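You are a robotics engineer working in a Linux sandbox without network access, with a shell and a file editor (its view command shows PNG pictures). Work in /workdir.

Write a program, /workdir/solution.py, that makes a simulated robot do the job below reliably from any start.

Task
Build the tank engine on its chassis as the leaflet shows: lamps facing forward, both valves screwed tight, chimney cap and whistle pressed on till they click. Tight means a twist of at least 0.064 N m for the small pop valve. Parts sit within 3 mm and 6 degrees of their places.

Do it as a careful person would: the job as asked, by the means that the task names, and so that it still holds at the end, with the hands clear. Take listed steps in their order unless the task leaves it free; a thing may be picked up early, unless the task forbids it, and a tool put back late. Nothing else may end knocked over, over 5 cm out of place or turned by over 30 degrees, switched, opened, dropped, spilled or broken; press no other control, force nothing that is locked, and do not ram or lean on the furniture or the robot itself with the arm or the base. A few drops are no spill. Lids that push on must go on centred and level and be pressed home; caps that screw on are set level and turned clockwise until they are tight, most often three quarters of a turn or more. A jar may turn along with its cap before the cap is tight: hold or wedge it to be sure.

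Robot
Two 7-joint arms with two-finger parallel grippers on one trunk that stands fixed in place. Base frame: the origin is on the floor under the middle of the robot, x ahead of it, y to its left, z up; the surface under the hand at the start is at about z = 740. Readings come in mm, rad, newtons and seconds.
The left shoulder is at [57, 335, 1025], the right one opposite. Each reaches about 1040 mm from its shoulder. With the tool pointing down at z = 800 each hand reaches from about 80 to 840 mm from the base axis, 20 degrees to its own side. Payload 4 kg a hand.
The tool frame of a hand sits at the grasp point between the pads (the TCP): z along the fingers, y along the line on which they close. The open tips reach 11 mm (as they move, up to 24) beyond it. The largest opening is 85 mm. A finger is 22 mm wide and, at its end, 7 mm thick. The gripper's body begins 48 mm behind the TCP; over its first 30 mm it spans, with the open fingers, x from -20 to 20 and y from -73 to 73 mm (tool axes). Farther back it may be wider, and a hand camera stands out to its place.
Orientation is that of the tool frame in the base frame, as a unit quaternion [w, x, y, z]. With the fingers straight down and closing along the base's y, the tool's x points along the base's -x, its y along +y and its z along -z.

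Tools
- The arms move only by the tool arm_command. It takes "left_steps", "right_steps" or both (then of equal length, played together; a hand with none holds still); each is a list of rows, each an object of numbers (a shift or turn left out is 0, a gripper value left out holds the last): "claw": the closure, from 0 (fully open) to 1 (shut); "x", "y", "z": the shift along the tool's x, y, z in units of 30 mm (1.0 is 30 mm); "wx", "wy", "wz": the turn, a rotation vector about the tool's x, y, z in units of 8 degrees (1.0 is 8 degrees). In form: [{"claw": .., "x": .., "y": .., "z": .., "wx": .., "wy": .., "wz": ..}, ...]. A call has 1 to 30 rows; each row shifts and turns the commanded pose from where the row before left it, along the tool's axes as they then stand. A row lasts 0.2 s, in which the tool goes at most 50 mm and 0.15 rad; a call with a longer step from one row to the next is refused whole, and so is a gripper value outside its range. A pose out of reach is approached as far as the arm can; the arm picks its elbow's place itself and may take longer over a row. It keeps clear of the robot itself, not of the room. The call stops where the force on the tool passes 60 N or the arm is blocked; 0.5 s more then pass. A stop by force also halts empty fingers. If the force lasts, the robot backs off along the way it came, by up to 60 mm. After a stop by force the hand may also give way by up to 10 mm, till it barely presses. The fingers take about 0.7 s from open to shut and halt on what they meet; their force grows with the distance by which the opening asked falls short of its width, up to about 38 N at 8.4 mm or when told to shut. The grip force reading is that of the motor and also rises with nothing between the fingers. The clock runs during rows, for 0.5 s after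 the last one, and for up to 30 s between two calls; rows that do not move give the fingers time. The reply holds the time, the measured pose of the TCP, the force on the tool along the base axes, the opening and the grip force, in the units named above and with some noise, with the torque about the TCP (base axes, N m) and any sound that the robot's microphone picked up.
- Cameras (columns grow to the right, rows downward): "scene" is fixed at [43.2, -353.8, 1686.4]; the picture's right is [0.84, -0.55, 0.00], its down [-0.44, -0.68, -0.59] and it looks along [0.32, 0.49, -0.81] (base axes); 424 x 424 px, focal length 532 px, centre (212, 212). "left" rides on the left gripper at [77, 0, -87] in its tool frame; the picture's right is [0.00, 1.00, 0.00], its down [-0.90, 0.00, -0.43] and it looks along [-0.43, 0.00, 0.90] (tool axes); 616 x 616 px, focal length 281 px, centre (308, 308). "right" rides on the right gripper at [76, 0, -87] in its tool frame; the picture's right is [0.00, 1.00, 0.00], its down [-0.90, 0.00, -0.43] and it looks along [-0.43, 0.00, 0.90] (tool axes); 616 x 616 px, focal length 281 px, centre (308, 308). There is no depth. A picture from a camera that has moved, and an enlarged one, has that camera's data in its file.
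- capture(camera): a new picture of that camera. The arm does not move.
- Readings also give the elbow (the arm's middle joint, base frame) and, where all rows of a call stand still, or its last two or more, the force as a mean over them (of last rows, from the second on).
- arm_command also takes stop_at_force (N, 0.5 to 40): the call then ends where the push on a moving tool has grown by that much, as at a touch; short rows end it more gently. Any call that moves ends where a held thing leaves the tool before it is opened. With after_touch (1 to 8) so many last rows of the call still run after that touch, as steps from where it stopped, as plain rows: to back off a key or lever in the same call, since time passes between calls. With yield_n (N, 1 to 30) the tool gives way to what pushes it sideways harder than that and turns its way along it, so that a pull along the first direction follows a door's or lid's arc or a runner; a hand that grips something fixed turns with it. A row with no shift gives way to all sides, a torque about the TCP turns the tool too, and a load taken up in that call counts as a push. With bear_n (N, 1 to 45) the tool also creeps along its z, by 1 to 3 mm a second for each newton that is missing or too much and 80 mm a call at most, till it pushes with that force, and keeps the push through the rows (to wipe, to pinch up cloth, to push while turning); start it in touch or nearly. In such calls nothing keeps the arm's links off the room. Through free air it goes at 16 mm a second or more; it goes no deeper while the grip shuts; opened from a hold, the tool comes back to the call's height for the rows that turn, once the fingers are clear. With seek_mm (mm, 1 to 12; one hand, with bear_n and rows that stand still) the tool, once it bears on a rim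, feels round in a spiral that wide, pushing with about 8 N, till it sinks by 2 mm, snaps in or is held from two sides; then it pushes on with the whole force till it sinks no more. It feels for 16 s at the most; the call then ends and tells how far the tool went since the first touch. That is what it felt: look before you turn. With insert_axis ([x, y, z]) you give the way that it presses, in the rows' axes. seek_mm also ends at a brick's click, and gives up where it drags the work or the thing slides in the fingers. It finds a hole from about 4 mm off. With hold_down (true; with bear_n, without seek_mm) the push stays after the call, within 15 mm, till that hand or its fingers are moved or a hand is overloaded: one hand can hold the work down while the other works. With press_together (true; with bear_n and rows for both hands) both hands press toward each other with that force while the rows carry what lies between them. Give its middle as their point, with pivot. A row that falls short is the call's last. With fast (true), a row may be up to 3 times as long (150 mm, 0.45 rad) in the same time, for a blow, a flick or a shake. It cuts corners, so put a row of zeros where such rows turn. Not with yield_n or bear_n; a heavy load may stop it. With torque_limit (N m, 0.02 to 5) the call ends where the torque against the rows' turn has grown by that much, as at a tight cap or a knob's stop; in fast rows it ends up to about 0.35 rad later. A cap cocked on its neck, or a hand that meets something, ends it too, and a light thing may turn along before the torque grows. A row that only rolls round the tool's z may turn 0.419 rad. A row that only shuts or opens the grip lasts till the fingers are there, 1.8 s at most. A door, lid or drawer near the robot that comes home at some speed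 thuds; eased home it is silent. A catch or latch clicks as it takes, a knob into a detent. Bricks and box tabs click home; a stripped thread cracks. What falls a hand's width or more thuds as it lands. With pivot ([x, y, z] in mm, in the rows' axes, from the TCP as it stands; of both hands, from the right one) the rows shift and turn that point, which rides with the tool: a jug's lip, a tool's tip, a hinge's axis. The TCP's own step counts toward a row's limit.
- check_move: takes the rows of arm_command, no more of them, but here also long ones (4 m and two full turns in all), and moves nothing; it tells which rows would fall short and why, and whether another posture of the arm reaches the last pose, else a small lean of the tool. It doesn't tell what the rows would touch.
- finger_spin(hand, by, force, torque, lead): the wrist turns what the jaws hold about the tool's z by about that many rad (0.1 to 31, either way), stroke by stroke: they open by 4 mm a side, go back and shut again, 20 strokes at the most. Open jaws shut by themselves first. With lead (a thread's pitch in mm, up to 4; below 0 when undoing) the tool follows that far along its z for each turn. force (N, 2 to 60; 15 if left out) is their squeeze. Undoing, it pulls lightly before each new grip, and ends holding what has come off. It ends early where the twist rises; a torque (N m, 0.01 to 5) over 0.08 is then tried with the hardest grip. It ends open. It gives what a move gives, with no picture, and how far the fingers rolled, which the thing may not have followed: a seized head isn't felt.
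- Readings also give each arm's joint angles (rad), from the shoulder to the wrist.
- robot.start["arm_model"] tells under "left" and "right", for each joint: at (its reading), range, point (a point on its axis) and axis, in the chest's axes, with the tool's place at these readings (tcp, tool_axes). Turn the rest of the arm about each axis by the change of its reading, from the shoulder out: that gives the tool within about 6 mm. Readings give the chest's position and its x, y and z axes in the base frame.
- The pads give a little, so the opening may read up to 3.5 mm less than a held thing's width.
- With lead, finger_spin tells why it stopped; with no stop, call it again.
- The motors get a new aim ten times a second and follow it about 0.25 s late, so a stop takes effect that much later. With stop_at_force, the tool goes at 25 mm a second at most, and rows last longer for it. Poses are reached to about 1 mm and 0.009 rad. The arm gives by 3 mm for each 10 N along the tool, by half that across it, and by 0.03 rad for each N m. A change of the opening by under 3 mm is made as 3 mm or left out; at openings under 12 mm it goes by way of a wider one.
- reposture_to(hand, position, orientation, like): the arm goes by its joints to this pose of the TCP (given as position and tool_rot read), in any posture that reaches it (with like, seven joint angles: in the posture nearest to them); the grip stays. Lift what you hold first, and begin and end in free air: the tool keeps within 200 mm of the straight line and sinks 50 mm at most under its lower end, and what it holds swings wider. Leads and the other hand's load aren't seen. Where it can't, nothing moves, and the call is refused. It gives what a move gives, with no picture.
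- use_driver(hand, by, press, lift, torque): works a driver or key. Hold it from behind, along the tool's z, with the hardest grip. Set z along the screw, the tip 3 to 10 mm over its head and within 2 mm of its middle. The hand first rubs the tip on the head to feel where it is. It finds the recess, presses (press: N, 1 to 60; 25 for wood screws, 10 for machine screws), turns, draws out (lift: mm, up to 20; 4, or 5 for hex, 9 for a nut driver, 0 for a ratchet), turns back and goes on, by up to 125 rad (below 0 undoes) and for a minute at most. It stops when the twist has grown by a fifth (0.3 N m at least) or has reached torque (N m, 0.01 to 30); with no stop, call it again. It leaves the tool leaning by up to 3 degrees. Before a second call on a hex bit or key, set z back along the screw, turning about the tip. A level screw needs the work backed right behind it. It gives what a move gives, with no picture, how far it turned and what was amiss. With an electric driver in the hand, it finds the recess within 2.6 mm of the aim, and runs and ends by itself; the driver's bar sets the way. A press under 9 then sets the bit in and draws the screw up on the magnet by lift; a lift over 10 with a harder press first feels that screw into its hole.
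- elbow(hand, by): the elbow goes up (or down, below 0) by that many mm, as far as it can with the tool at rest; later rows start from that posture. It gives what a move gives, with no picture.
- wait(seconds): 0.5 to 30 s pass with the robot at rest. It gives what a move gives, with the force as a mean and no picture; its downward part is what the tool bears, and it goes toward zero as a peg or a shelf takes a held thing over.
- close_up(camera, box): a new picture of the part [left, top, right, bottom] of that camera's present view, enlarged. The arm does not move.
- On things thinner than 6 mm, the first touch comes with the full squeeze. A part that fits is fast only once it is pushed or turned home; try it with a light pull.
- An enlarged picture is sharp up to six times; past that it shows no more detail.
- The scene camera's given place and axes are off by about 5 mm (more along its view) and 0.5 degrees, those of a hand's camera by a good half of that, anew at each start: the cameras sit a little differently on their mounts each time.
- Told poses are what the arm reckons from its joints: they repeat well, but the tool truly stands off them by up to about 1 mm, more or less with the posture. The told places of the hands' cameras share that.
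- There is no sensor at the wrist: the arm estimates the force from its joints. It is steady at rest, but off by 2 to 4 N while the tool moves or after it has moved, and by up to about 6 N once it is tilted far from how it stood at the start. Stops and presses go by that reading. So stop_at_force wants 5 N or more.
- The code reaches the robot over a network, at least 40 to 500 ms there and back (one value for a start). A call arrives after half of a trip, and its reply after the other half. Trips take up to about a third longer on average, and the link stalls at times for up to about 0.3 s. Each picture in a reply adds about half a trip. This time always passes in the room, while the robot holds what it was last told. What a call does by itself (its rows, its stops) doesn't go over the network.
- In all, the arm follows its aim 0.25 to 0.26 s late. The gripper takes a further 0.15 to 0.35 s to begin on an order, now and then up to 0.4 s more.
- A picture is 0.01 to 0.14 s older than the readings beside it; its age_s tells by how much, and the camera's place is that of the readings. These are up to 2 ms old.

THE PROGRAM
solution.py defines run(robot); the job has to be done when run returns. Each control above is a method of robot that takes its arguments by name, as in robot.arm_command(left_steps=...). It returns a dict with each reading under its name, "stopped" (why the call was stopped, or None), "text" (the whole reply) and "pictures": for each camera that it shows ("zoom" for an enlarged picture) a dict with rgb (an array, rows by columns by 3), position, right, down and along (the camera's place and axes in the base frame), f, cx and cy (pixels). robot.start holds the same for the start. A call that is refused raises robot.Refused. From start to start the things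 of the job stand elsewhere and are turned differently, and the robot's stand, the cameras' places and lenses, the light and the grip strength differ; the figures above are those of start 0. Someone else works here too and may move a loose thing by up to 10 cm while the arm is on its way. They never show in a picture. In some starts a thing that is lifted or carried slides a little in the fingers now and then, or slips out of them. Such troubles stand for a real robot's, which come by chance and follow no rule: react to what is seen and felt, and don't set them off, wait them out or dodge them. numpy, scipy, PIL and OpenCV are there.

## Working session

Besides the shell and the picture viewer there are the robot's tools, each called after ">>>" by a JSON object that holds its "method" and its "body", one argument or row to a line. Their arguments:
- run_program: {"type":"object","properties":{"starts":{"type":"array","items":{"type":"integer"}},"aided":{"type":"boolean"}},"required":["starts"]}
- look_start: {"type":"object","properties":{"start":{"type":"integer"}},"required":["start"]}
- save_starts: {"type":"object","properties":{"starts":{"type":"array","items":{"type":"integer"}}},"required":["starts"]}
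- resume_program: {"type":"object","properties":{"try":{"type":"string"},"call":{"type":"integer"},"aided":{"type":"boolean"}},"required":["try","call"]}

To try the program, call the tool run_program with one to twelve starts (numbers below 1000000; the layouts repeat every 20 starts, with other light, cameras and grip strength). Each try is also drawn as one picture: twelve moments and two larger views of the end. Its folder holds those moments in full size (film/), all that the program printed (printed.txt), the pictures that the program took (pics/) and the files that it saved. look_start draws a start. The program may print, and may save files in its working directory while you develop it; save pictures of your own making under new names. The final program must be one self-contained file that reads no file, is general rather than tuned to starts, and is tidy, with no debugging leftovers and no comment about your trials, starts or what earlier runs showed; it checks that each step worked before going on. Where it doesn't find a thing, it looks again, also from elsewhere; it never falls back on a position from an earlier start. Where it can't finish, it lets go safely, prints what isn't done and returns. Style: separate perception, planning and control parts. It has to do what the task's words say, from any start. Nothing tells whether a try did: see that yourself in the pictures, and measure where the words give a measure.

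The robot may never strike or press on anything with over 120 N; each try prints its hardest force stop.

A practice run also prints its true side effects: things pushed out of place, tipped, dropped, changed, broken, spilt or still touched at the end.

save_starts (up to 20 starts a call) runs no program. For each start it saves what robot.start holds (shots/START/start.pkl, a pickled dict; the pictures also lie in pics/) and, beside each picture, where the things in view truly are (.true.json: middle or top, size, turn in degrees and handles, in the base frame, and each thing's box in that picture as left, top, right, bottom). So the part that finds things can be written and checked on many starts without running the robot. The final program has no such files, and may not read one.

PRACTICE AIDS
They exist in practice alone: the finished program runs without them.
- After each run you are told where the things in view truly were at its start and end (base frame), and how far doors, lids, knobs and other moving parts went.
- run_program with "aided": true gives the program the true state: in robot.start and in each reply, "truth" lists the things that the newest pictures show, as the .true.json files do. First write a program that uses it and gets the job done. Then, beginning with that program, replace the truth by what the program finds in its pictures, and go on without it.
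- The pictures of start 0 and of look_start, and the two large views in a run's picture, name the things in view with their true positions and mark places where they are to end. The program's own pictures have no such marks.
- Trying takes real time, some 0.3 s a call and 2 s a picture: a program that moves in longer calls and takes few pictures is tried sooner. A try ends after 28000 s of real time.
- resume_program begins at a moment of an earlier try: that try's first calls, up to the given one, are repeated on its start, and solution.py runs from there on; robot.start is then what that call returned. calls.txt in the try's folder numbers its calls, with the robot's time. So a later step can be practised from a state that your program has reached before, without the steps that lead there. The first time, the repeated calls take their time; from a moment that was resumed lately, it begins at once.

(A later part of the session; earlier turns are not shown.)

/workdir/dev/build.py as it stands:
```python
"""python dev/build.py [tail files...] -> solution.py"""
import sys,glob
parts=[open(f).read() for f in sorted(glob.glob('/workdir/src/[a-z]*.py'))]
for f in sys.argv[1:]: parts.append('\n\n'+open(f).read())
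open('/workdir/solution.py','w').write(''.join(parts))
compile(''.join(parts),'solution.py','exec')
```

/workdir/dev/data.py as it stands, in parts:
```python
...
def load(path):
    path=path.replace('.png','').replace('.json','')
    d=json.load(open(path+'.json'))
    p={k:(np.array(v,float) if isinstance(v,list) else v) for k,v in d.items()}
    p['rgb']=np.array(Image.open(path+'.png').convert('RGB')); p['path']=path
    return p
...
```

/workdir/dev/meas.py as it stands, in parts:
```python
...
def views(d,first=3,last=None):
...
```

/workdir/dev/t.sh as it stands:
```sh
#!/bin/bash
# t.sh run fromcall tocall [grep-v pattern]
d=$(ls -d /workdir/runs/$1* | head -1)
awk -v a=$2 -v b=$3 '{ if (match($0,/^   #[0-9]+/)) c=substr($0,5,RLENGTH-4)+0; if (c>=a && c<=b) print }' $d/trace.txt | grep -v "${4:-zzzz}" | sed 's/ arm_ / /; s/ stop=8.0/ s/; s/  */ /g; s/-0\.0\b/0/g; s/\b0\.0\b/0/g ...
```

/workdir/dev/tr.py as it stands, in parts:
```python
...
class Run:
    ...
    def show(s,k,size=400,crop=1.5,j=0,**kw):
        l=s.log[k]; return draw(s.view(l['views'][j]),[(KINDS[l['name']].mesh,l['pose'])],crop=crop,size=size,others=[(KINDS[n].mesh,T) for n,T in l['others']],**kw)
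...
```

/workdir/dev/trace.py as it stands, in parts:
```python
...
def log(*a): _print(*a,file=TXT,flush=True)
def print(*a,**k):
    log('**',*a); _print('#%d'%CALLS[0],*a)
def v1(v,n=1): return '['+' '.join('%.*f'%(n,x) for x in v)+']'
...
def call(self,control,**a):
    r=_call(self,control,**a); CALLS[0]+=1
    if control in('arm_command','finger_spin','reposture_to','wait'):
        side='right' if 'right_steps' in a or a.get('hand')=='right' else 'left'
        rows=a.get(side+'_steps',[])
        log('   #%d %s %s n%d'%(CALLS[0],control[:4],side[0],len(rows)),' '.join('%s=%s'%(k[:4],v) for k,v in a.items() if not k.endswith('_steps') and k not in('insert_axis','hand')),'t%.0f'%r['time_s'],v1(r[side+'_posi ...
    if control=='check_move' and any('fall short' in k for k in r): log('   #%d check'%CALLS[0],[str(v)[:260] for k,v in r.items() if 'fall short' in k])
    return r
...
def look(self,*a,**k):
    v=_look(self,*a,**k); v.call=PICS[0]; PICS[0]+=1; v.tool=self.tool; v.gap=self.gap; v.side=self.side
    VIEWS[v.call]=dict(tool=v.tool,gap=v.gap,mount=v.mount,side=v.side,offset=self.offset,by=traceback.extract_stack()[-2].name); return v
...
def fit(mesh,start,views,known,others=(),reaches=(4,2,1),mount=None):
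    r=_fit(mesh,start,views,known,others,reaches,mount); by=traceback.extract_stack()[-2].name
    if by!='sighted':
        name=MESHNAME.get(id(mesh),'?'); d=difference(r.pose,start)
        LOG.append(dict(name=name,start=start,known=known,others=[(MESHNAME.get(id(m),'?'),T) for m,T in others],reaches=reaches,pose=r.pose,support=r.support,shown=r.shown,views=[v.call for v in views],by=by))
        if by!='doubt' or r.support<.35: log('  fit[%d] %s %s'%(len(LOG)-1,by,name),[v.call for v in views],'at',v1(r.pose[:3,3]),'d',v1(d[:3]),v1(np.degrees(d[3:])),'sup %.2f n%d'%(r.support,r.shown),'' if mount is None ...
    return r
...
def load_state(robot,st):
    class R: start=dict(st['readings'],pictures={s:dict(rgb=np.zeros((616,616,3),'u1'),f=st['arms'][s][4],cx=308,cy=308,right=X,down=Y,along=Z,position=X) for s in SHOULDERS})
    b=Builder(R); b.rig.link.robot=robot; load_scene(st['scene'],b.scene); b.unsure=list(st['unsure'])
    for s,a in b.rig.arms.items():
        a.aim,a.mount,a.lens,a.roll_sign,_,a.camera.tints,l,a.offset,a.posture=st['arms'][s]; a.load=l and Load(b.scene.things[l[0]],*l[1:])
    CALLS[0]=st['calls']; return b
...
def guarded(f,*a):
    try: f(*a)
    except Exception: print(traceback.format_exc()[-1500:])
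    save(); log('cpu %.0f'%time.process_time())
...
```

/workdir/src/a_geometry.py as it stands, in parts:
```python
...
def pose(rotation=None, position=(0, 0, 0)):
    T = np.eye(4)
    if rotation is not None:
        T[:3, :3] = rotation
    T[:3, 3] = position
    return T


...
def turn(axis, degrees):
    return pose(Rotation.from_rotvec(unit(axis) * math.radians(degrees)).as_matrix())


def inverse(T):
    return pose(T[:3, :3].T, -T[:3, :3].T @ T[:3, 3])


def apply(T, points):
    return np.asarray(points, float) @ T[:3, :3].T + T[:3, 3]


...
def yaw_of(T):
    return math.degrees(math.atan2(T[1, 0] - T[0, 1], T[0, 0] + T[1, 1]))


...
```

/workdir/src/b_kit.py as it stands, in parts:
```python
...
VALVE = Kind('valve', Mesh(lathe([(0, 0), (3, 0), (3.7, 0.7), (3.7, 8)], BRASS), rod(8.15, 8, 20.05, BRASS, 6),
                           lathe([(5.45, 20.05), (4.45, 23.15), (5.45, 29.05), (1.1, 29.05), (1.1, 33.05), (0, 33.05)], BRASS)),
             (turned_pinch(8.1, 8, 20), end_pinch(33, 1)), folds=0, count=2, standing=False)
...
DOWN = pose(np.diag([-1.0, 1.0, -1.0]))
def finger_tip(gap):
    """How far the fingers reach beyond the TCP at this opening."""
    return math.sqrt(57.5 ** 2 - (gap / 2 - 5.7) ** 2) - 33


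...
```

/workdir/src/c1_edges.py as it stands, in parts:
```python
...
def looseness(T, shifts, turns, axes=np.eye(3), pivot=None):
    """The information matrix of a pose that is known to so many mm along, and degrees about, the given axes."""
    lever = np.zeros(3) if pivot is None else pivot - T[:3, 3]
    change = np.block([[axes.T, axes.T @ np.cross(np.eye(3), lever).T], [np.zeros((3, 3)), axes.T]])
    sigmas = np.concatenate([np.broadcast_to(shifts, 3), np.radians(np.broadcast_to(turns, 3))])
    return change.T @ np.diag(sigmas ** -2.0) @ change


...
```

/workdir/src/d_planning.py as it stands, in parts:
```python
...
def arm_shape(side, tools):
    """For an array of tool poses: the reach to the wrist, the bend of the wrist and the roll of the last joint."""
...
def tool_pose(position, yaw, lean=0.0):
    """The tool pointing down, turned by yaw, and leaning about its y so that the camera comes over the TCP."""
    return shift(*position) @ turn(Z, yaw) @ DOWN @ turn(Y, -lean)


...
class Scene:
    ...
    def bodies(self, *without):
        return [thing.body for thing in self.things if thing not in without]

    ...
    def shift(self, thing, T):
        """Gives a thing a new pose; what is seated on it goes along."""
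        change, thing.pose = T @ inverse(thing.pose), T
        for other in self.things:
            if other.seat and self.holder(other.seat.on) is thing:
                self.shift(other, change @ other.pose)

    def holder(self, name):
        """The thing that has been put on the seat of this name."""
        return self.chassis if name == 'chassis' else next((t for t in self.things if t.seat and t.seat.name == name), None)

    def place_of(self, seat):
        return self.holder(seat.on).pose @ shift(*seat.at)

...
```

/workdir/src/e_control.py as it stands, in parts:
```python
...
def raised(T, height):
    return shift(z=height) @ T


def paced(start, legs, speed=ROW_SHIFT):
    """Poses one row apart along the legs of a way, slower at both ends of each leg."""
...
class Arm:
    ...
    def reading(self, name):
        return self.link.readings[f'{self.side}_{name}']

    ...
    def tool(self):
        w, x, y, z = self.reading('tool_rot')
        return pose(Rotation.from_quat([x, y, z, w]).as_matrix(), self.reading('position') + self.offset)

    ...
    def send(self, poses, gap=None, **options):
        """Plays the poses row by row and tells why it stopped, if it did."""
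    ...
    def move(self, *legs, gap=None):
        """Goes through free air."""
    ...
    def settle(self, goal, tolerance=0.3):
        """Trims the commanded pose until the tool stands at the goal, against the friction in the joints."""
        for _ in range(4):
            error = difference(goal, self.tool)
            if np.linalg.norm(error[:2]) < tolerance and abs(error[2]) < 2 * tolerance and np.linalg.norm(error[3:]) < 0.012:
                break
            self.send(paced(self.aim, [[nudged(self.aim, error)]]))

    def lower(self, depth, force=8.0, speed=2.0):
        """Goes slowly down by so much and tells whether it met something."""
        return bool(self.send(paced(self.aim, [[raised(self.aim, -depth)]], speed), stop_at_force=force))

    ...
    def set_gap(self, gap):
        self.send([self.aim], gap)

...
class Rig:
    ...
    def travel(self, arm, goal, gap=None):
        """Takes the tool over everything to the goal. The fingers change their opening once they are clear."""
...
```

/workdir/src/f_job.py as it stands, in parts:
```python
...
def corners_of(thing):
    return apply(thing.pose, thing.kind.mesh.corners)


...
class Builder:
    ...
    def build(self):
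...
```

View /workdir/view/a.png

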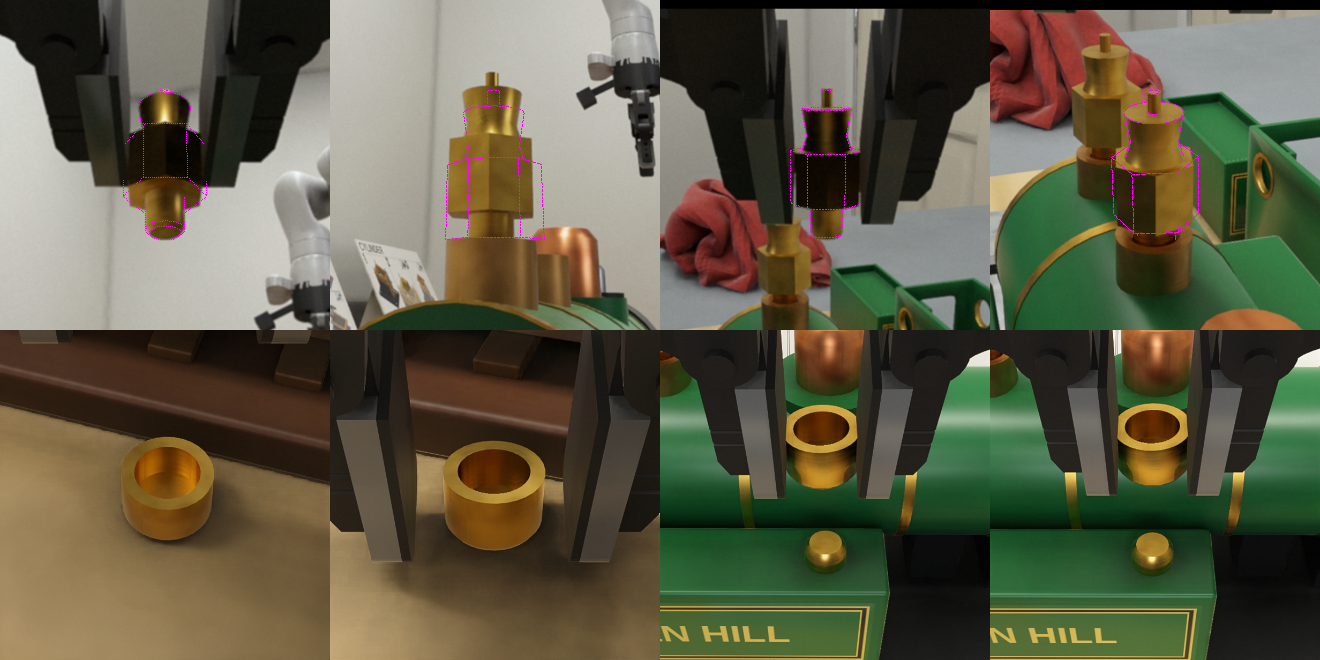

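```bash
cd /workdir && cat > dev/exp3.py <<'E'
def main(robot):
    b=load_state(robot,pickle.load(open('/workdir/runs/014_start0/trace.pkl','rb'))['states'][10]) if False else load_state(robot,pickle.loads(STATE))
    arm=b.rig.arms['left']; sc=b.scene
    for name in ('front valve','rear valve'):
        th=sc.holder(name); P=sc.place_of(th.seat); base=yaw_of(P)
        tools=[tool_pose(apply(P,[0,0,3.7+11+finger_tip(15)]),base+a) for a in (45,225)]
        T=min(tools,key=lambda t:abs(arm_shape('left',t)[2]+30))
        b.rig.travel(arm,raised(T,40),24)
        th.pose=raised(P,3.7)
        def meas():
            v=arm.look(corners_of(th),15)
            fs=[fit(VALVE.mesh,th.pose@turn(Z,a),[v],looseness(th.pose,(1,1,2),(1,1,20)),sc.bodies(th),(3,2,1)) for a in (0,30)]
            f=max(fs,key=lambda f:f.support); print(name,v1(apply(inverse(P),f.pose[:3,3])),'yaw %.0f'%yaw_of(inverse(P)@f.pose),'%.2f'%f.support); return f.pose
        th.pose=meas()
        T[:2,3]=th.pose[:2,3]
        arm.move([raised(T,40)]); arm.lower(40,speed=4); arm.settle(T)
        for by in ((1.5,6,12,12) if name[0]=='f' else (31,31)):
            r=b.rig.link.call('finger_spin',hand='left',by=by,force=15,torque=0.09,lead=1.0)
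            print(by,r['text'][:700] if by==1.5 else [r['stopped'],{k:v for k,v in r.items() if not k.startswith(('left_','right_','chest')) and k not in('text','pictures','stopped')}],v1(r['left_position']),'q7',r['left_joint angles'][-1])
            arm.aim=arm.tool; th.pose=meas()
        arm.move([raised(arm.aim,50)])
def run(robot): guarded(main,robot)
E
cat > dev/rs.py <<'E'
# rs.py RUN k exp.py : build with the state k of a run embedded
import sys,glob,pickle,subprocess
d=sorted(glob.glob('/workdir/runs/%s*'%sys.argv[1]))[0]; st=pickle.load(open(d+'/trace.pkl','rb'))['states'][int(sys.argv[2])]
open('/tmp/state.py','w').write('STATE=%r\n'%pickle.dumps(st))
subprocess.run(['python','dev/build.py','dev/trace.py','/tmp/state.py']+sys.argv[3:]); print(d,st['name'],'call',st['calls'])
E
sed -i "s/b=load_state(robot,pickle.load.*if False else /b=/" dev/exp3.py; python dev/rs.py 014 10 dev/exp3.py; sed -n '260,264p' runs/014_start0/calls.txt | cut -c1-150
```

```text
/workdir/runs/014_start0 front valve call 262
260 466.6 s arm_command
261 468.1 s arm_command
262 468.4 s close_up
263 470.6 s check_move
264 471.0 s check_move
```

>>> {"method": "resume_program", "body": {
  "try": "014_start0",
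  "call": 262
}}

```text
start 0: the program ran to its end; ended at 743 s after 27 calls; force stops 0; side effects: none; picture: runs/015_start0/film.png
truly, at the start (base frame, mm): engine chassis middle [382.0, 237.0, 789.0], turned -92.0 degrees; side tank middle [318.0, 500.0, 772.0], turned -90.0 degrees; filler lid middle [281.0, 507.0, 755.0], turned 27.0 degrees; small sandbox middle [451.0, -75.0, 759.0], turned -178.0 degrees; engine headlamp middle [283.0, -10.0, 758.0], turned -73.0 degrees; side tank middle [378.0, 500.0, 772.0], turned -90.0 degrees; filler lid middle [261.0, 438.0, 755.0], turned -39.0 degrees; small sandbox middle [427.0, -2.0, 759.0], turned 169.0 degrees; engine headlamp middle [277.0, 148.0, 758.0], turned -118.0 degrees; smokebox middle [269.0, 65.0, 792.0], turned 84.0 degrees; engine boiler middle [505.0, 206.0, 795.0], turned -90.0 degrees; chimney middle [320.0, -12.0, 767.0], turned -54.0 degrees; brass dome cover middle [540.0, -31.0, 763.0], turned 34.0 degrees; coal bunker middle [520.0, 525.0, 774.0], turned 0.0 degrees; coal load middle [442.0, 512.0, 758.0], turned 0.0 degrees; engine cab middle [521.0, 378.0, 793.0], turned 0.0 degrees
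truly, at the end (base frame, mm): engine chassis middle [382.0, 237.0, 789.0], turned -92.0 degrees; side tank middle [340.0, 238.0, 845.0], turned -92.0 degrees; filler lid middle [281.0, 507.0, 755.0], turned 27.0 degrees; small sandbox middle [451.0, -75.0, 759.0], turned -178.0 degrees; engine headlamp middle [283.0, -10.0, 758.0], turned -73.0 degrees; side tank middle [424.0, 236.0, 845.0], turned -92.0 degrees; filler lid middle [261.0, 438.0, 755.0], turned -39.0 degrees; small sandbox middle [427.0, -2.0, 759.0], turned 169.0 degrees; engine headlamp middle [277.0, 148.0, 758.0], turned -118.0 degrees; smokebox middle [378.0, 112.0, 865.0], turned -92.0 degrees; engine boiler middle [381.0, 218.0, 868.0], turned -92.0 degrees; chimney middle [320.0, -12.0, 767.0], turned -54.0 degrees; brass dome cover middle [540.0, -31.0, 763.0], turned 34.0 degrees; coal bunker middle [520.0, 525.0, 774.0], turned 0.0 degrees; coal load middle [442.0, 512.0, 758.0], turned 0.0 degrees; engine cab middle [521.0, 378.0, 793.0], turned 0.0 degrees
#265 front valve [0.7 -0.4 5.0] yaw 46 0.85
#269 1.5 time_s: 487.1
left_position: [382.1, 239.2, 934.7]
left_tool_rot: [0.001, -0.397, 0.918, -0.001]
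left_wrist_force: [-0.1, -2.3, 0.3]
left_mean force: [-0.1, -2.39, 0.33]
left_moment: [0.55, 0.02, 0.02]
left_finger_gap: 24.8
left_grasp_force: 0.1
left_joint angles: [-0.492, 0.353, -0.974, 2.002, 0.356, 0.962, 1.663]
left_elbow: [179.9, 403.0, 1420.9]
right_position: [327.8, -557.4, 1080.1]
right_tool_rot: [-0.001, 1.0, 0.0, -0.003]
right_wrist_force: [0.1, -1.5, -0.4]
right_mean force: [0.34, -1.45, -0.58]
right_moment: [0.22, -0.21, -0.11]
right_finger_gap: 66.7
right_grasp_force: 0.0
right_joint angles: [0.103, 0.122, 0.929, 1.663, -0.096, 1.41, 0.838]
right_elbow: [117.0, -332.2, 1441.9]
c [382.1 239.2 934.7] q7 1.663
#270 front valve [0.5 -0.8 4.9] yaw 81 0.88
#271 6 [None, {'time_s': 520.5, 'fingers rolled': 6.004, 'strokes': 4}] [383.1 240.0 934.3] q7 1.323
#272 front valve [0.4 -0.4 4.4] yaw 97 0.89
#273 12 [None, {'time_s': 579.4, 'fingers rolled': 12.008, 'strokes': 6}] [383.0 240.1 933.2] q7 0.906
#274 front valve [0.6 0.3 2.6] yaw 130 0.87
#275 12 ['the twist at the wrist rose to the torque asked for', {'time_s': 610.9, 'fingers rolled': 5.812, 'strokes': 4}] [383.1 240.0 933.1] q7 2.135
#276 front valve [-0.2 -0.6 0.5] yaw 119 0.87
#280 rear valve [-0.2 0.2 4.6] yaw 11 0.86
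#285 31 [None, {'time_s': 688.5, 'fingers rolled': 16.057, 'strokes': 6}] [384.1 279.9 933.3] q7 3.054
#286 rear valve [-1.1 -0.2 2.3] yaw -5 0.86
#287 31 ['the twist at the wrist rose to the torque asked for', {'time_s': 741.1, 'fingers rolled': 8.762, 'strokes': 5}] [383.8 280.1 931.9] q7 1.997
#288 rear valve [-0.8 -1.0 0.7] yaw 18 0.87
```

```bash
cd /workdir && cat runs/015_start0/printed.txt | cut -c1-400 | tail -n 8; grep -n "fing\|fit" runs/015_start0/trace.txt | cut -c1-260 | head -30; cat > /tmp/a.py <<'E'
exec(open('/workdir/dev/tr.py').read())
r=Run('015')
ks=[k for k in range(0,len(r.log),2)]
ims=[r.show(max(k,k+1,key=lambda j:r.log[j]['support']),size=300,crop=1.7) for k in ks]
cv2.imwrite('view/a.png',np.vstack([np.hstack(ims[:4]),np.hstack(ims[4:8])])[...,::-1])
E
python /tmp/a.py
```

```text
#274 front valve [0.6 0.3 2.6] yaw 130 0.87
#275 12 ['the twist at the wrist rose to the torque asked for', {'time_s': 610.9, 'fingers rolled': 5.812, 'strokes': 4}] [383.1 240.0 933.1] q7 2.135
#276 front valve [-0.2 -0.6 0.5] yaw 119 0.87
#280 rear valve [-0.2 0.2 4.6] yaw 11 0.86
#285 31 [None, {'time_s': 688.5, 'fingers rolled': 16.057, 'strokes': 6}] [384.1 279.9 933.3] q7 3.054
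#286 rear valve [-1.1 -0.2 2.3] yaw -5 0.86
#287 31 ['the twist at the wrist rose to the torque asked for', {'time_s': 741.1, 'fingers rolled': 8.762, 'strokes': 5}] [383.8 280.1 931.9] q7 1.997
#288 rear valve [-0.8 -1.0 0.7] yaw 18 0.87
2:  fit[0] meas valve [0] at [382.7 238.4 900.5] d [-0.4 -0.7 1.3] [0.5 0.2 -13.7] sup 0.84 n309 
3:  fit[1] meas valve [0] at [382.7 238.4 900.5] d [-0.4 -0.7 1.3] [0.6 0.1 15.9] sup 0.85 n309 
8:   #269 fing l n0 by=1.5 forc=15 torq=0.09 lead=1.0 t487 [382.1 239.2 934.7] F [-0 -2 0] q[-0.5 0.4 -1.0 2.0 0.4 1.0 1.7] g 24.8 0.1  {'fingers rolled': '1.501', 'strokes': '2'}
15:left_finger_gap: 24.8
24:right_finger_gap: 66.7
29:  fit[2] meas valve [1] at [382.0 238.4 900.9] d [-0.7 -0.0 0.4] [0.4 -0.2 -23.1] sup 0.76 n398 
30:  fit[3] meas valve [1] at [382.3 238.6 900.4] d [-0.3 0.2 -0.1] [0.2 -0.5 5.1] sup 0.88 n358 
32:   #271 fing l n0 by=6 forc=15 torq=0.09 lead=1.0 t520 [383.1 240.0 934.3] F [2 -2 2] q[-0.6 0.4 -1.1 2.0 0.4 1.0 1.3] g 24.8 0.0  {'fingers rolled': '6.004', 'strokes': '4'}
33:** 6 [None, {'time_s': 520.5, 'fingers rolled': 6.004, 'strokes': 4}] [383.1 240.0 934.3] q7 1.323
34:  fit[4] meas valve [2] at [382.7 238.7 899.9] d [0.4 0.1 -0.5] [0.1 -0.1 16.0] sup 0.89 n357 
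35:  fit[5] meas valve [2] at [382.7 238.7 899.9] d [0.4 0.1 -0.5] [0.2 0.2 -14.0] sup 0.89 n359 
37:   #273 fing l n0 by=12 forc=15 torq=0.09 lead=1.0 t579 [383.0 240.1 933.2] F [1 0 0] q[-0.4 0.3 -0.9 2.0 0.3 0.9 0.9] g 24.8 0.0  {'fingers rolled': '12.008', 'strokes': '6'}
38:** 12 [None, {'time_s': 579.4, 'fingers rolled': 12.008, 'strokes': 6}] [383.0 240.1 933.2] q7 0.906
39:  fit[6] meas valve [3] at [383.4 238.5 898.1] d [0.8 -0.2 -1.8] [0.3 0.6 -27.1] sup 0.86 n354 
40:  fit[7] meas valve [3] at [383.4 238.5 898.1] d [0.7 -0.2 -1.8] [0.3 0.2 2.7] sup 0.87 n355 
42:   #275 fing l n0 by=12 forc=15 torq=0.09 lead=1.0 t611 [383.1 240.0 933.1] F [2 -2 1] q[-0.7 0.7 -1.5 2.0 0.7 1.2 2.1] g 23.9 0.0 the twist at the wrist rose to the torque asked for {'fingers rolled': '5.812', 'strokes': '4'}
43:** 12 ['the twist at the wrist rose to the torque asked for', {'time_s': 610.9, 'fingers rolled': 5.812, 'strokes': 4}] [383.1 240.0 933.1] q7 2.135
44:  fit[8] meas valve [4] at [382.5 239.3 896.0] d [-0.9 0.8 -2.1] [-0.9 -0.6 -11.0] sup 0.87 n387 
45:  fit[9] meas valve [4] at [382.5 239.3 896.0] d [-0.9 0.8 -2.1] [-1.0 -0.8 18.8] sup 0.87 n388 
49:  fit[10] meas valve [5] at [384.8 279.3 900.0] d [0.2 0.2 0.9] [0.5 0.2 11.3] sup 0.86 n338 
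50:  fit[11] meas valve [5] at [384.8 279.3 900.1] d [0.2 0.2 0.9] [0.4 0.3 -18.4] sup 0.85 n339 
56:   #285 fing l n0 by=31 forc=15 torq=0.09 lead=1.0 t688 [384.1 279.9 933.3] F [1 -1 0] q[-0.8 0.9 -1.8 2.0 0.9 1.4 3.1] g 22.1 0.1  {'fingers rolled': '16.057', 'strokes': '6'}
57:** 31 [None, {'time_s': 688.5, 'fingers rolled': 16.057, 'strokes': 6}] [384.1 279.9 933.3] q7 3.054
58:  fit[12] meas valve [6] at [384.4 280.2 897.7] d [-0.4 0.9 -2.3] [-0.7 -0.5 -16.4] sup 0.86 n389 
59:  fit[13] meas valve [6] at [384.4 280.2 897.7] d [-0.4 0.9 -2.3] [-0.7 -0.5 13.2] sup 0.86 n389 
61:   #287 fing l n0 by=31 forc=15 torq=0.09 lead=1.0 t741 [383.8 280.1 931.9] F [1 0 0] q[-0.8 0.6 -1.4 2.0 0.6 1.1 2.0] g 22.1 0.1 the twist at the wrist rose to the torque asked for {'fingers rolled': '8.762', 'strokes': '5'}
62:** 31 ['the twist at the wrist rose to the torque asked for', {'time_s': 741.1, 'fingers rolled': 8.762, 'strokes': 5}] [383.8 280.1 931.9] q7 1.997
63:  fit[14] meas valve [7] at [383.2 280.1 896.4] d [-1.2 -0.1 -1.3] [1.0 -0.3 8.1] sup 0.60 n392 
64:  fit[15] meas valve [7] at [383.6 279.9 896.1] d [-0.8 -0.3 -1.6] [0.5 -0.5 -7.3] sup 0.87 n389 
```

View /workdir/view/a.png

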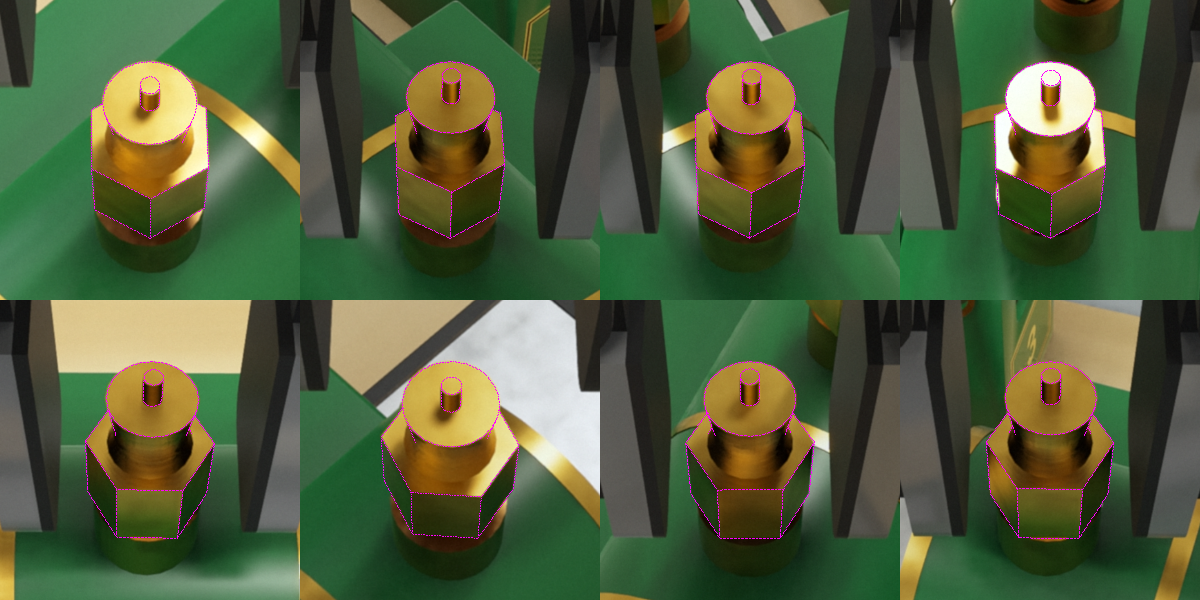

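```bash
cd /workdir && tail -n 4 runs/015_start0/calls.txt; cat > dev/exp4.py <<'E'
def main(robot):
    b=load_state(robot,pickle.loads(STATE)); b.rig.link.readings.update(robot.start)
    arm=b.rig.arms['left']; sc=b.scene; arm.aim=arm.tool
    th=sc.holder('rear valve'); P=sc.place_of(th.seat); th.pose=raised(P,.5)
    def meas():
        v=arm.look(corners_of(th),15)
        fs=[fit(VALVE.mesh,th.pose@turn(Z,a),[v],looseness(th.pose,(1,1,2),(1,1,20)),sc.bodies(th),(3,2,1)) for a in (0,30)]
        f=max(fs,key=lambda f:f.support); return f.pose
    th.pose=meas(); y0=yaw_of(th.pose)
    rel=(y0-yaw_of(arm.tool@DOWN)+30)%60-30
    arm.move([shift(*arm.aim[:3,3])@turn(Z,rel)@shift(*-arm.aim[:3,3])@arm.aim])
    print('rel',rel,arm.reading('moment'))
    arm.set_gap(4); t0=yaw_of(arm.tool@DOWN); y0=yaw_of(meas())
    for k in range(14):
        arm.send([arm.aim@turn(Z,0.7 if k<10 else 2)]+[arm.aim@turn(Z,0.7 if k<10 else 2)]*2)
        print(k,'M',arm.reading('moment')[2],'tool %.1f'%(yaw_of(arm.tool@DOWN)-t0),'valve %.1f'%((yaw_of(meas())-y0+30)%60-30),arm.gap,[l for l in b.rig.link.readings['text'].split('\n') if 'sound' in l or 'crack' in l])
    arm.set_gap(24)
def run(robot): guarded(main,robot)
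E
python dev/rs.py 014 10 dev/exp4.py
```

```text
286 688.9 s close_up
287 741.1 s finger_spin
288 741.5 s close_up
289 743.3 s arm_command
/workdir/runs/014_start0 front valve call 262
```

>>> {"method": "resume_program", "body": {
  "try": "015_start0",
  "call": 288
}}

```text
start 0: the program ran to its end; ended at 780 s after 33 calls; force stops 0; side effects: none; picture: runs/016_start0/film.png
truly, at the start (base frame, mm): engine chassis middle [382.0, 237.0, 789.0], turned -92.0 degrees; side tank middle [318.0, 500.0, 772.0], turned -90.0 degrees; filler lid middle [281.0, 507.0, 755.0], turned 27.0 degrees; small sandbox middle [451.0, -75.0, 759.0], turned -178.0 degrees; engine headlamp middle [283.0, -10.0, 758.0], turned -73.0 degrees; side tank middle [378.0, 500.0, 772.0], turned -90.0 degrees; filler lid middle [261.0, 438.0, 755.0], turned -39.0 degrees; small sandbox middle [427.0, -2.0, 759.0], turned 169.0 degrees; engine headlamp middle [277.0, 148.0, 758.0], turned -118.0 degrees; smokebox middle [269.0, 65.0, 792.0], turned 84.0 degrees; engine boiler middle [505.0, 206.0, 795.0], turned -90.0 degrees; chimney middle [320.0, -12.0, 767.0], turned -54.0 degrees; brass dome cover middle [540.0, -31.0, 763.0], turned 34.0 degrees; coal bunker middle [520.0, 525.0, 774.0], turned 0.0 degrees; coal load middle [442.0, 512.0, 758.0], turned 0.0 degrees; engine cab middle [521.0, 378.0, 793.0], turned 0.0 degrees
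truly, at the end (base frame, mm): engine chassis middle [382.0, 237.0, 789.0], turned -92.0 degrees; side tank middle [340.0, 238.0, 845.0], turned -92.0 degrees; filler lid middle [281.0, 507.0, 755.0], turned 27.0 degrees; engine headlamp middle [283.0, -10.0, 758.0], turned -73.0 degrees; side tank middle [424.0, 236.0, 845.0], turned -92.0 degrees; filler lid middle [261.0, 438.0, 755.0], turned -39.0 degrees; small sandbox middle [427.0, -2.0, 759.0], turned 169.0 degrees; engine headlamp middle [277.0, 148.0, 758.0], turned -118.0 degrees; smokebox middle [378.0, 112.0, 865.0], turned -92.0 degrees; engine boiler middle [381.0, 218.0, 868.0], turned -92.0 degrees; chimney middle [320.0, -12.0, 767.0], turned -54.0 degrees; brass dome cover middle [540.0, -31.0, 763.0], turned 34.0 degrees; coal bunker middle [520.0, 525.0, 774.0], turned 0.0 degrees; coal load middle [442.0, 512.0, 758.0], turned 0.0 degrees; engine cab middle [521.0, 378.0, 793.0], turned 0.0 degrees; cab roof middle [492.0, -204.0, 763.0], turned 47.0 degrees
#264 rel 29.43468364975655 [0.16, 0.15, -0.08]
#268 0 M 0.04 tool -0.6 valve -0.5 16.1 []
#270 1 M 0.0 tool -1.4 valve -1.3 16.1 []
#272 2 M 0.01 tool -2.0 valve -1.8 16.1 []
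#274 3 M 0.06 tool -2.9 valve -2.7 16.1 []
#276 4 M 0.01 tool -3.4 valve -3.2 16.1 []
#278 5 M 0.0 tool -4.5 valve -4.3 16.1 []
#280 6 M 0.03 tool -4.8 valve -4.7 16.1 []
#282 7 M -0.01 tool -5.6 valve -5.5 16.1 []
#284 8 M -0.01 tool -6.1 valve -6.0 16.1 []
#286 9 M 0.02 tool -7.0 valve -6.5 16.1 []
#288 10 M 0.16 tool -8.9 valve -6.6 16.1 []
#290 11 M 0.23 tool -10.9 valve -6.7 16.1 []
#292 12 M 0.24 tool -13.0 valve -7.1 16.1 []
#294 13 M 0.07 tool -15.1 valve -7.5 16.1 []
```

```bash
cd /workdir && cat > /tmp/a.py <<'E'
exec(open('/workdir/dev/tr.py').read())
r=Run('016')
ks=[max(k,k+1,key=lambda j:r.log[j]['support']) for k in range(0,len(r.log),2)]
for k in ks[:3]+ks[-4:]:
    l=r.log[k]; T=r.views[l['views'][0]]['tool']; print(k,'valve %.1f'%(yaw_of(l['pose'])%60),'tool %.1f'%(yaw_of(T@DOWN)%60),l['support'],l['pose'][:3,3],T[:3,3])
ims=[r.show(k,size=300,crop=1.9) for k in (ks[0],ks[1],ks[11],ks[-1])]
cv2.imwrite('view/a.png',np.hstack(ims)[...,::-1])
E
python /tmp/a.py; dev/t.sh 016 262 270 fit
```

```text
0 valve 45.3 tool 15.9 0.8659323337638154 [383.58 279.78 895.81] [383.7 280.2 932.2]
2 valve 45.2 tool 45.4 0.882198568845004 [383.63 279.42 896.24] [383.7 279.9 932.2]
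4 valve 44.7 tool 44.8 0.884240822612297 [383.58 279.4  896.32] [383.7 279.9 932.2]
24 valve 38.6 tool 36.5 0.876462619660935 [383.53 279.57 896.43] [383.7 279.9 932.2]
26 valve 38.5 tool 34.4 0.8673240213550676 [383.4  279.46 896.4 ] [383.5 279.9 932.2]
28 valve 38.1 tool 32.4 0.8379922245237323 [383.4  279.58 896.28] [383.7 280.  932.2]
30 valve 37.7 tool 30.3 0.7975491122107691 [383.68 279.42 896.17] [383.6 280.  932.2]
 #264 l n6 t745 [383.9 279.7 932.3] F [2 -1 1] q[-0.7 0.5 -1.2 2.0 0.5 1.0 1.6] g 22.1 0 
** rel 29.43468364975655 [0.16, 0.15, -0.08]
 #265 l n1 t746 [383.7 279.9 932.2] F [1 -0 1] q g 16.1 37.3 
 #267 l n3 t748 [383.7 279.9 932.2] F [1 -1 -0] q g 16.1 37.8 
** 0 M 0.04 tool -0.6 valve -0.5 16.1 []
 #269 l n3 t751 [383.7 279.9 932.2] F [1 0 2] q g 16.1 38.1 
** 1 M 0 tool -1.4 valve -1.3 16.1 []
```

View /workdir/view/a.png

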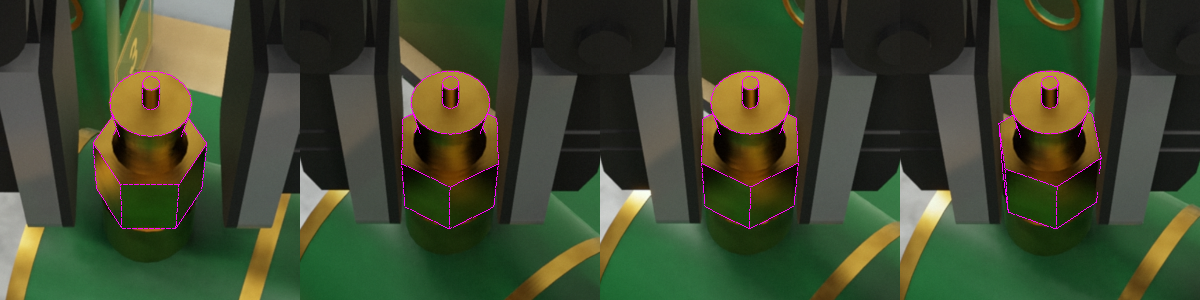

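```bash
cd /workdir && cat > dev/exp4.py <<'E'
def main(robot):
    b=load_state(robot,pickle.loads(STATE)); b.rig.link.readings.update(robot.start)
    arm=b.rig.arms['left']; sc=b.scene; arm.aim=arm.tool
    th=sc.holder('rear valve'); P=sc.place_of(th.seat); th.pose=raised(P,.5)
    def meas():
        v=arm.look(corners_of(th),15)
        fs=[fit(VALVE.mesh,th.pose@turn(Z,a),[v],looseness(th.pose,(1,1,2),(1,1,20)),sc.bodies(th),(3,2,1)) for a in (0,30)]
        f=max(fs,key=lambda f:f.support); return f.pose
    def M(n=6): return np.mean([b.rig.link.call('wait',seconds=.5)['left_moment'][2] for _ in range(n)])
    th.pose=meas(); y0=yaw_of(th.pose); t0=yaw_of(arm.tool@DOWN); A=arm.aim
    out=[]
    for a in (0,2,4,6,3,0,-3,-6,-3,0): arm.send([A@turn(Z,a)]); out.append('%d:%.3f'%(a,M()))
    print('open',out)
    arm.set_gap(4); print('gap',arm.gap)
    out=[]; last=0
    for a in (0,2,4,5,3,0,-3,-6,-12,-20,-30,-45,-60,-90,-87,-80,-60,-45,-37,-30,-24,-18,-12,-8,-4,0,2,4,6,7,8,9,10,12,14,17,20,25):
        arm.send(paced(arm.aim,[[A@turn(Z,a)]])); s=[l for l in b.rig.link.readings['text'].split('\n') if 'sound' in l or 'crack' in l]
        t=-(yaw_of(arm.tool@DOWN)-t0); t=(t+180)%360-180; v=-(yaw_of(meas())-y0); v=t+(v-t+30)%60-30
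        out.append('%.1f/%.1f:%.3f%s'%(t,v,M(),s or ''))
    print(' '.join(out),arm.gap)
    arm.set_gap(24)
def run(robot): guarded(main,robot)
E
python dev/rs.py 014 10 dev/exp4.py
```

```text
/workdir/runs/014_start0 front valve call 262
```

>>> {"method": "resume_program", "body": {
  "try": "015_start0",
  "call": 288
}}

```text
start 0: the program ran to its end; ended at 1230 s after 376 calls; force stops 0; side effects: none; picture: runs/017_start0/film.png
truly, at the start (base frame, mm): engine chassis middle [382.0, 237.0, 789.0], turned -92.0 degrees; side tank middle [318.0, 500.0, 772.0], turned -90.0 degrees; filler lid middle [281.0, 507.0, 755.0], turned 27.0 degrees; small sandbox middle [451.0, -75.0, 759.0], turned -178.0 degrees; engine headlamp middle [283.0, -10.0, 758.0], turned -73.0 degrees; side tank middle [378.0, 500.0, 772.0], turned -90.0 degrees; filler lid middle [261.0, 438.0, 755.0], turned -39.0 degrees; small sandbox middle [427.0, -2.0, 759.0], turned 169.0 degrees; engine headlamp middle [277.0, 148.0, 758.0], turned -118.0 degrees; smokebox middle [269.0, 65.0, 792.0], turned 84.0 degrees; engine boiler middle [505.0, 206.0, 795.0], turned -90.0 degrees; chimney middle [320.0, -12.0, 767.0], turned -54.0 degrees; brass dome cover middle [540.0, -31.0, 763.0], turned 34.0 degrees; coal bunker middle [520.0, 525.0, 774.0], turned 0.0 degrees; coal load middle [442.0, 512.0, 758.0], turned 0.0 degrees; engine cab middle [521.0, 378.0, 793.0], turned 0.0 degrees
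truly, at the end (base frame, mm): engine chassis middle [382.0, 237.0, 789.0], turned -92.0 degrees; side tank middle [340.0, 239.0, 845.0], turned -92.0 degrees; filler lid middle [281.0, 507.0, 755.0], turned 27.0 degrees; engine headlamp middle [283.0, -10.0, 758.0], turned -73.0 degrees; side tank middle [424.0, 236.0, 845.0], turned -93.0 degrees; filler lid middle [261.0, 438.0, 755.0], turned -39.0 degrees; small sandbox middle [427.0, -2.0, 759.0], turned 169.0 degrees; engine headlamp middle [277.0, 148.0, 758.0], turned -118.0 degrees; smokebox middle [378.0, 112.0, 865.0], turned -92.0 degrees; engine boiler middle [381.0, 218.0, 868.0], turned -93.0 degrees; chimney middle [320.0, -12.0, 767.0], turned -54.0 degrees; brass dome cover middle [540.0, -31.0, 763.0], turned 34.0 degrees; coal bunker middle [520.0, 525.0, 774.0], turned 0.0 degrees; coal load middle [442.0, 512.0, 758.0], turned 0.0 degrees; engine cab middle [521.0, 378.0, 793.0], turned 0.0 degrees; cab roof middle [492.0, -206.0, 763.0], turned 48.0 degrees
#333 open ['0:0.075', '2:-0.097', '4:-0.088', '6:0.103', '3:-0.058', '0:-0.173', '-3:0.082', '-6:0.157', '-3:0.053', '0:0.017']
#334 gap 14.0
#637 0.1/0.0:0.008 2.0/1.5:0.153 3.9/3.5:-0.027 4.7/4.0:-0.172 3.2/3.0:-0.177 0.1/-0.2:-0.077 -2.5/-3.1:0.090 -5.6/-5.8:0.110 -11.7/-12.2:0.023 -19.5/-20.0:0.112 -29.7/-29.8:0.035 -44.8/-45.3:0.242 -59.7/-59.9:-0.007 -89.7/-89.9:0.038 -87.0/-87.2:0.152 -79.8/-80.2:0.098 -59.7/-60.2:0.077 -44.5/-45.3:0.095 -36.8/-37.2:-0.042 -30.2/-30.5:0.143 -23.8/-24.2:0.070 -18.1/-18.6:-0.010 -11.9/-12.5:0.135 -7.9/-8.4:0.137 -4.2/-4.9:0.037 0.1/-1.0:0.117 1.9/0.9:0.142 3.9/3.0:0.102 6.1/4.9:0.253 6.9/5.8:0.127 7.7/6.6:0.195 8.8/6.6:0.298 9.4/6.5:0.305 11.3/6.8:0.410 13.7/6.7:0.495 16.6/6.7:0.485 19.4/6.7:0.228 24.6/6.8:0.207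 15.6
```

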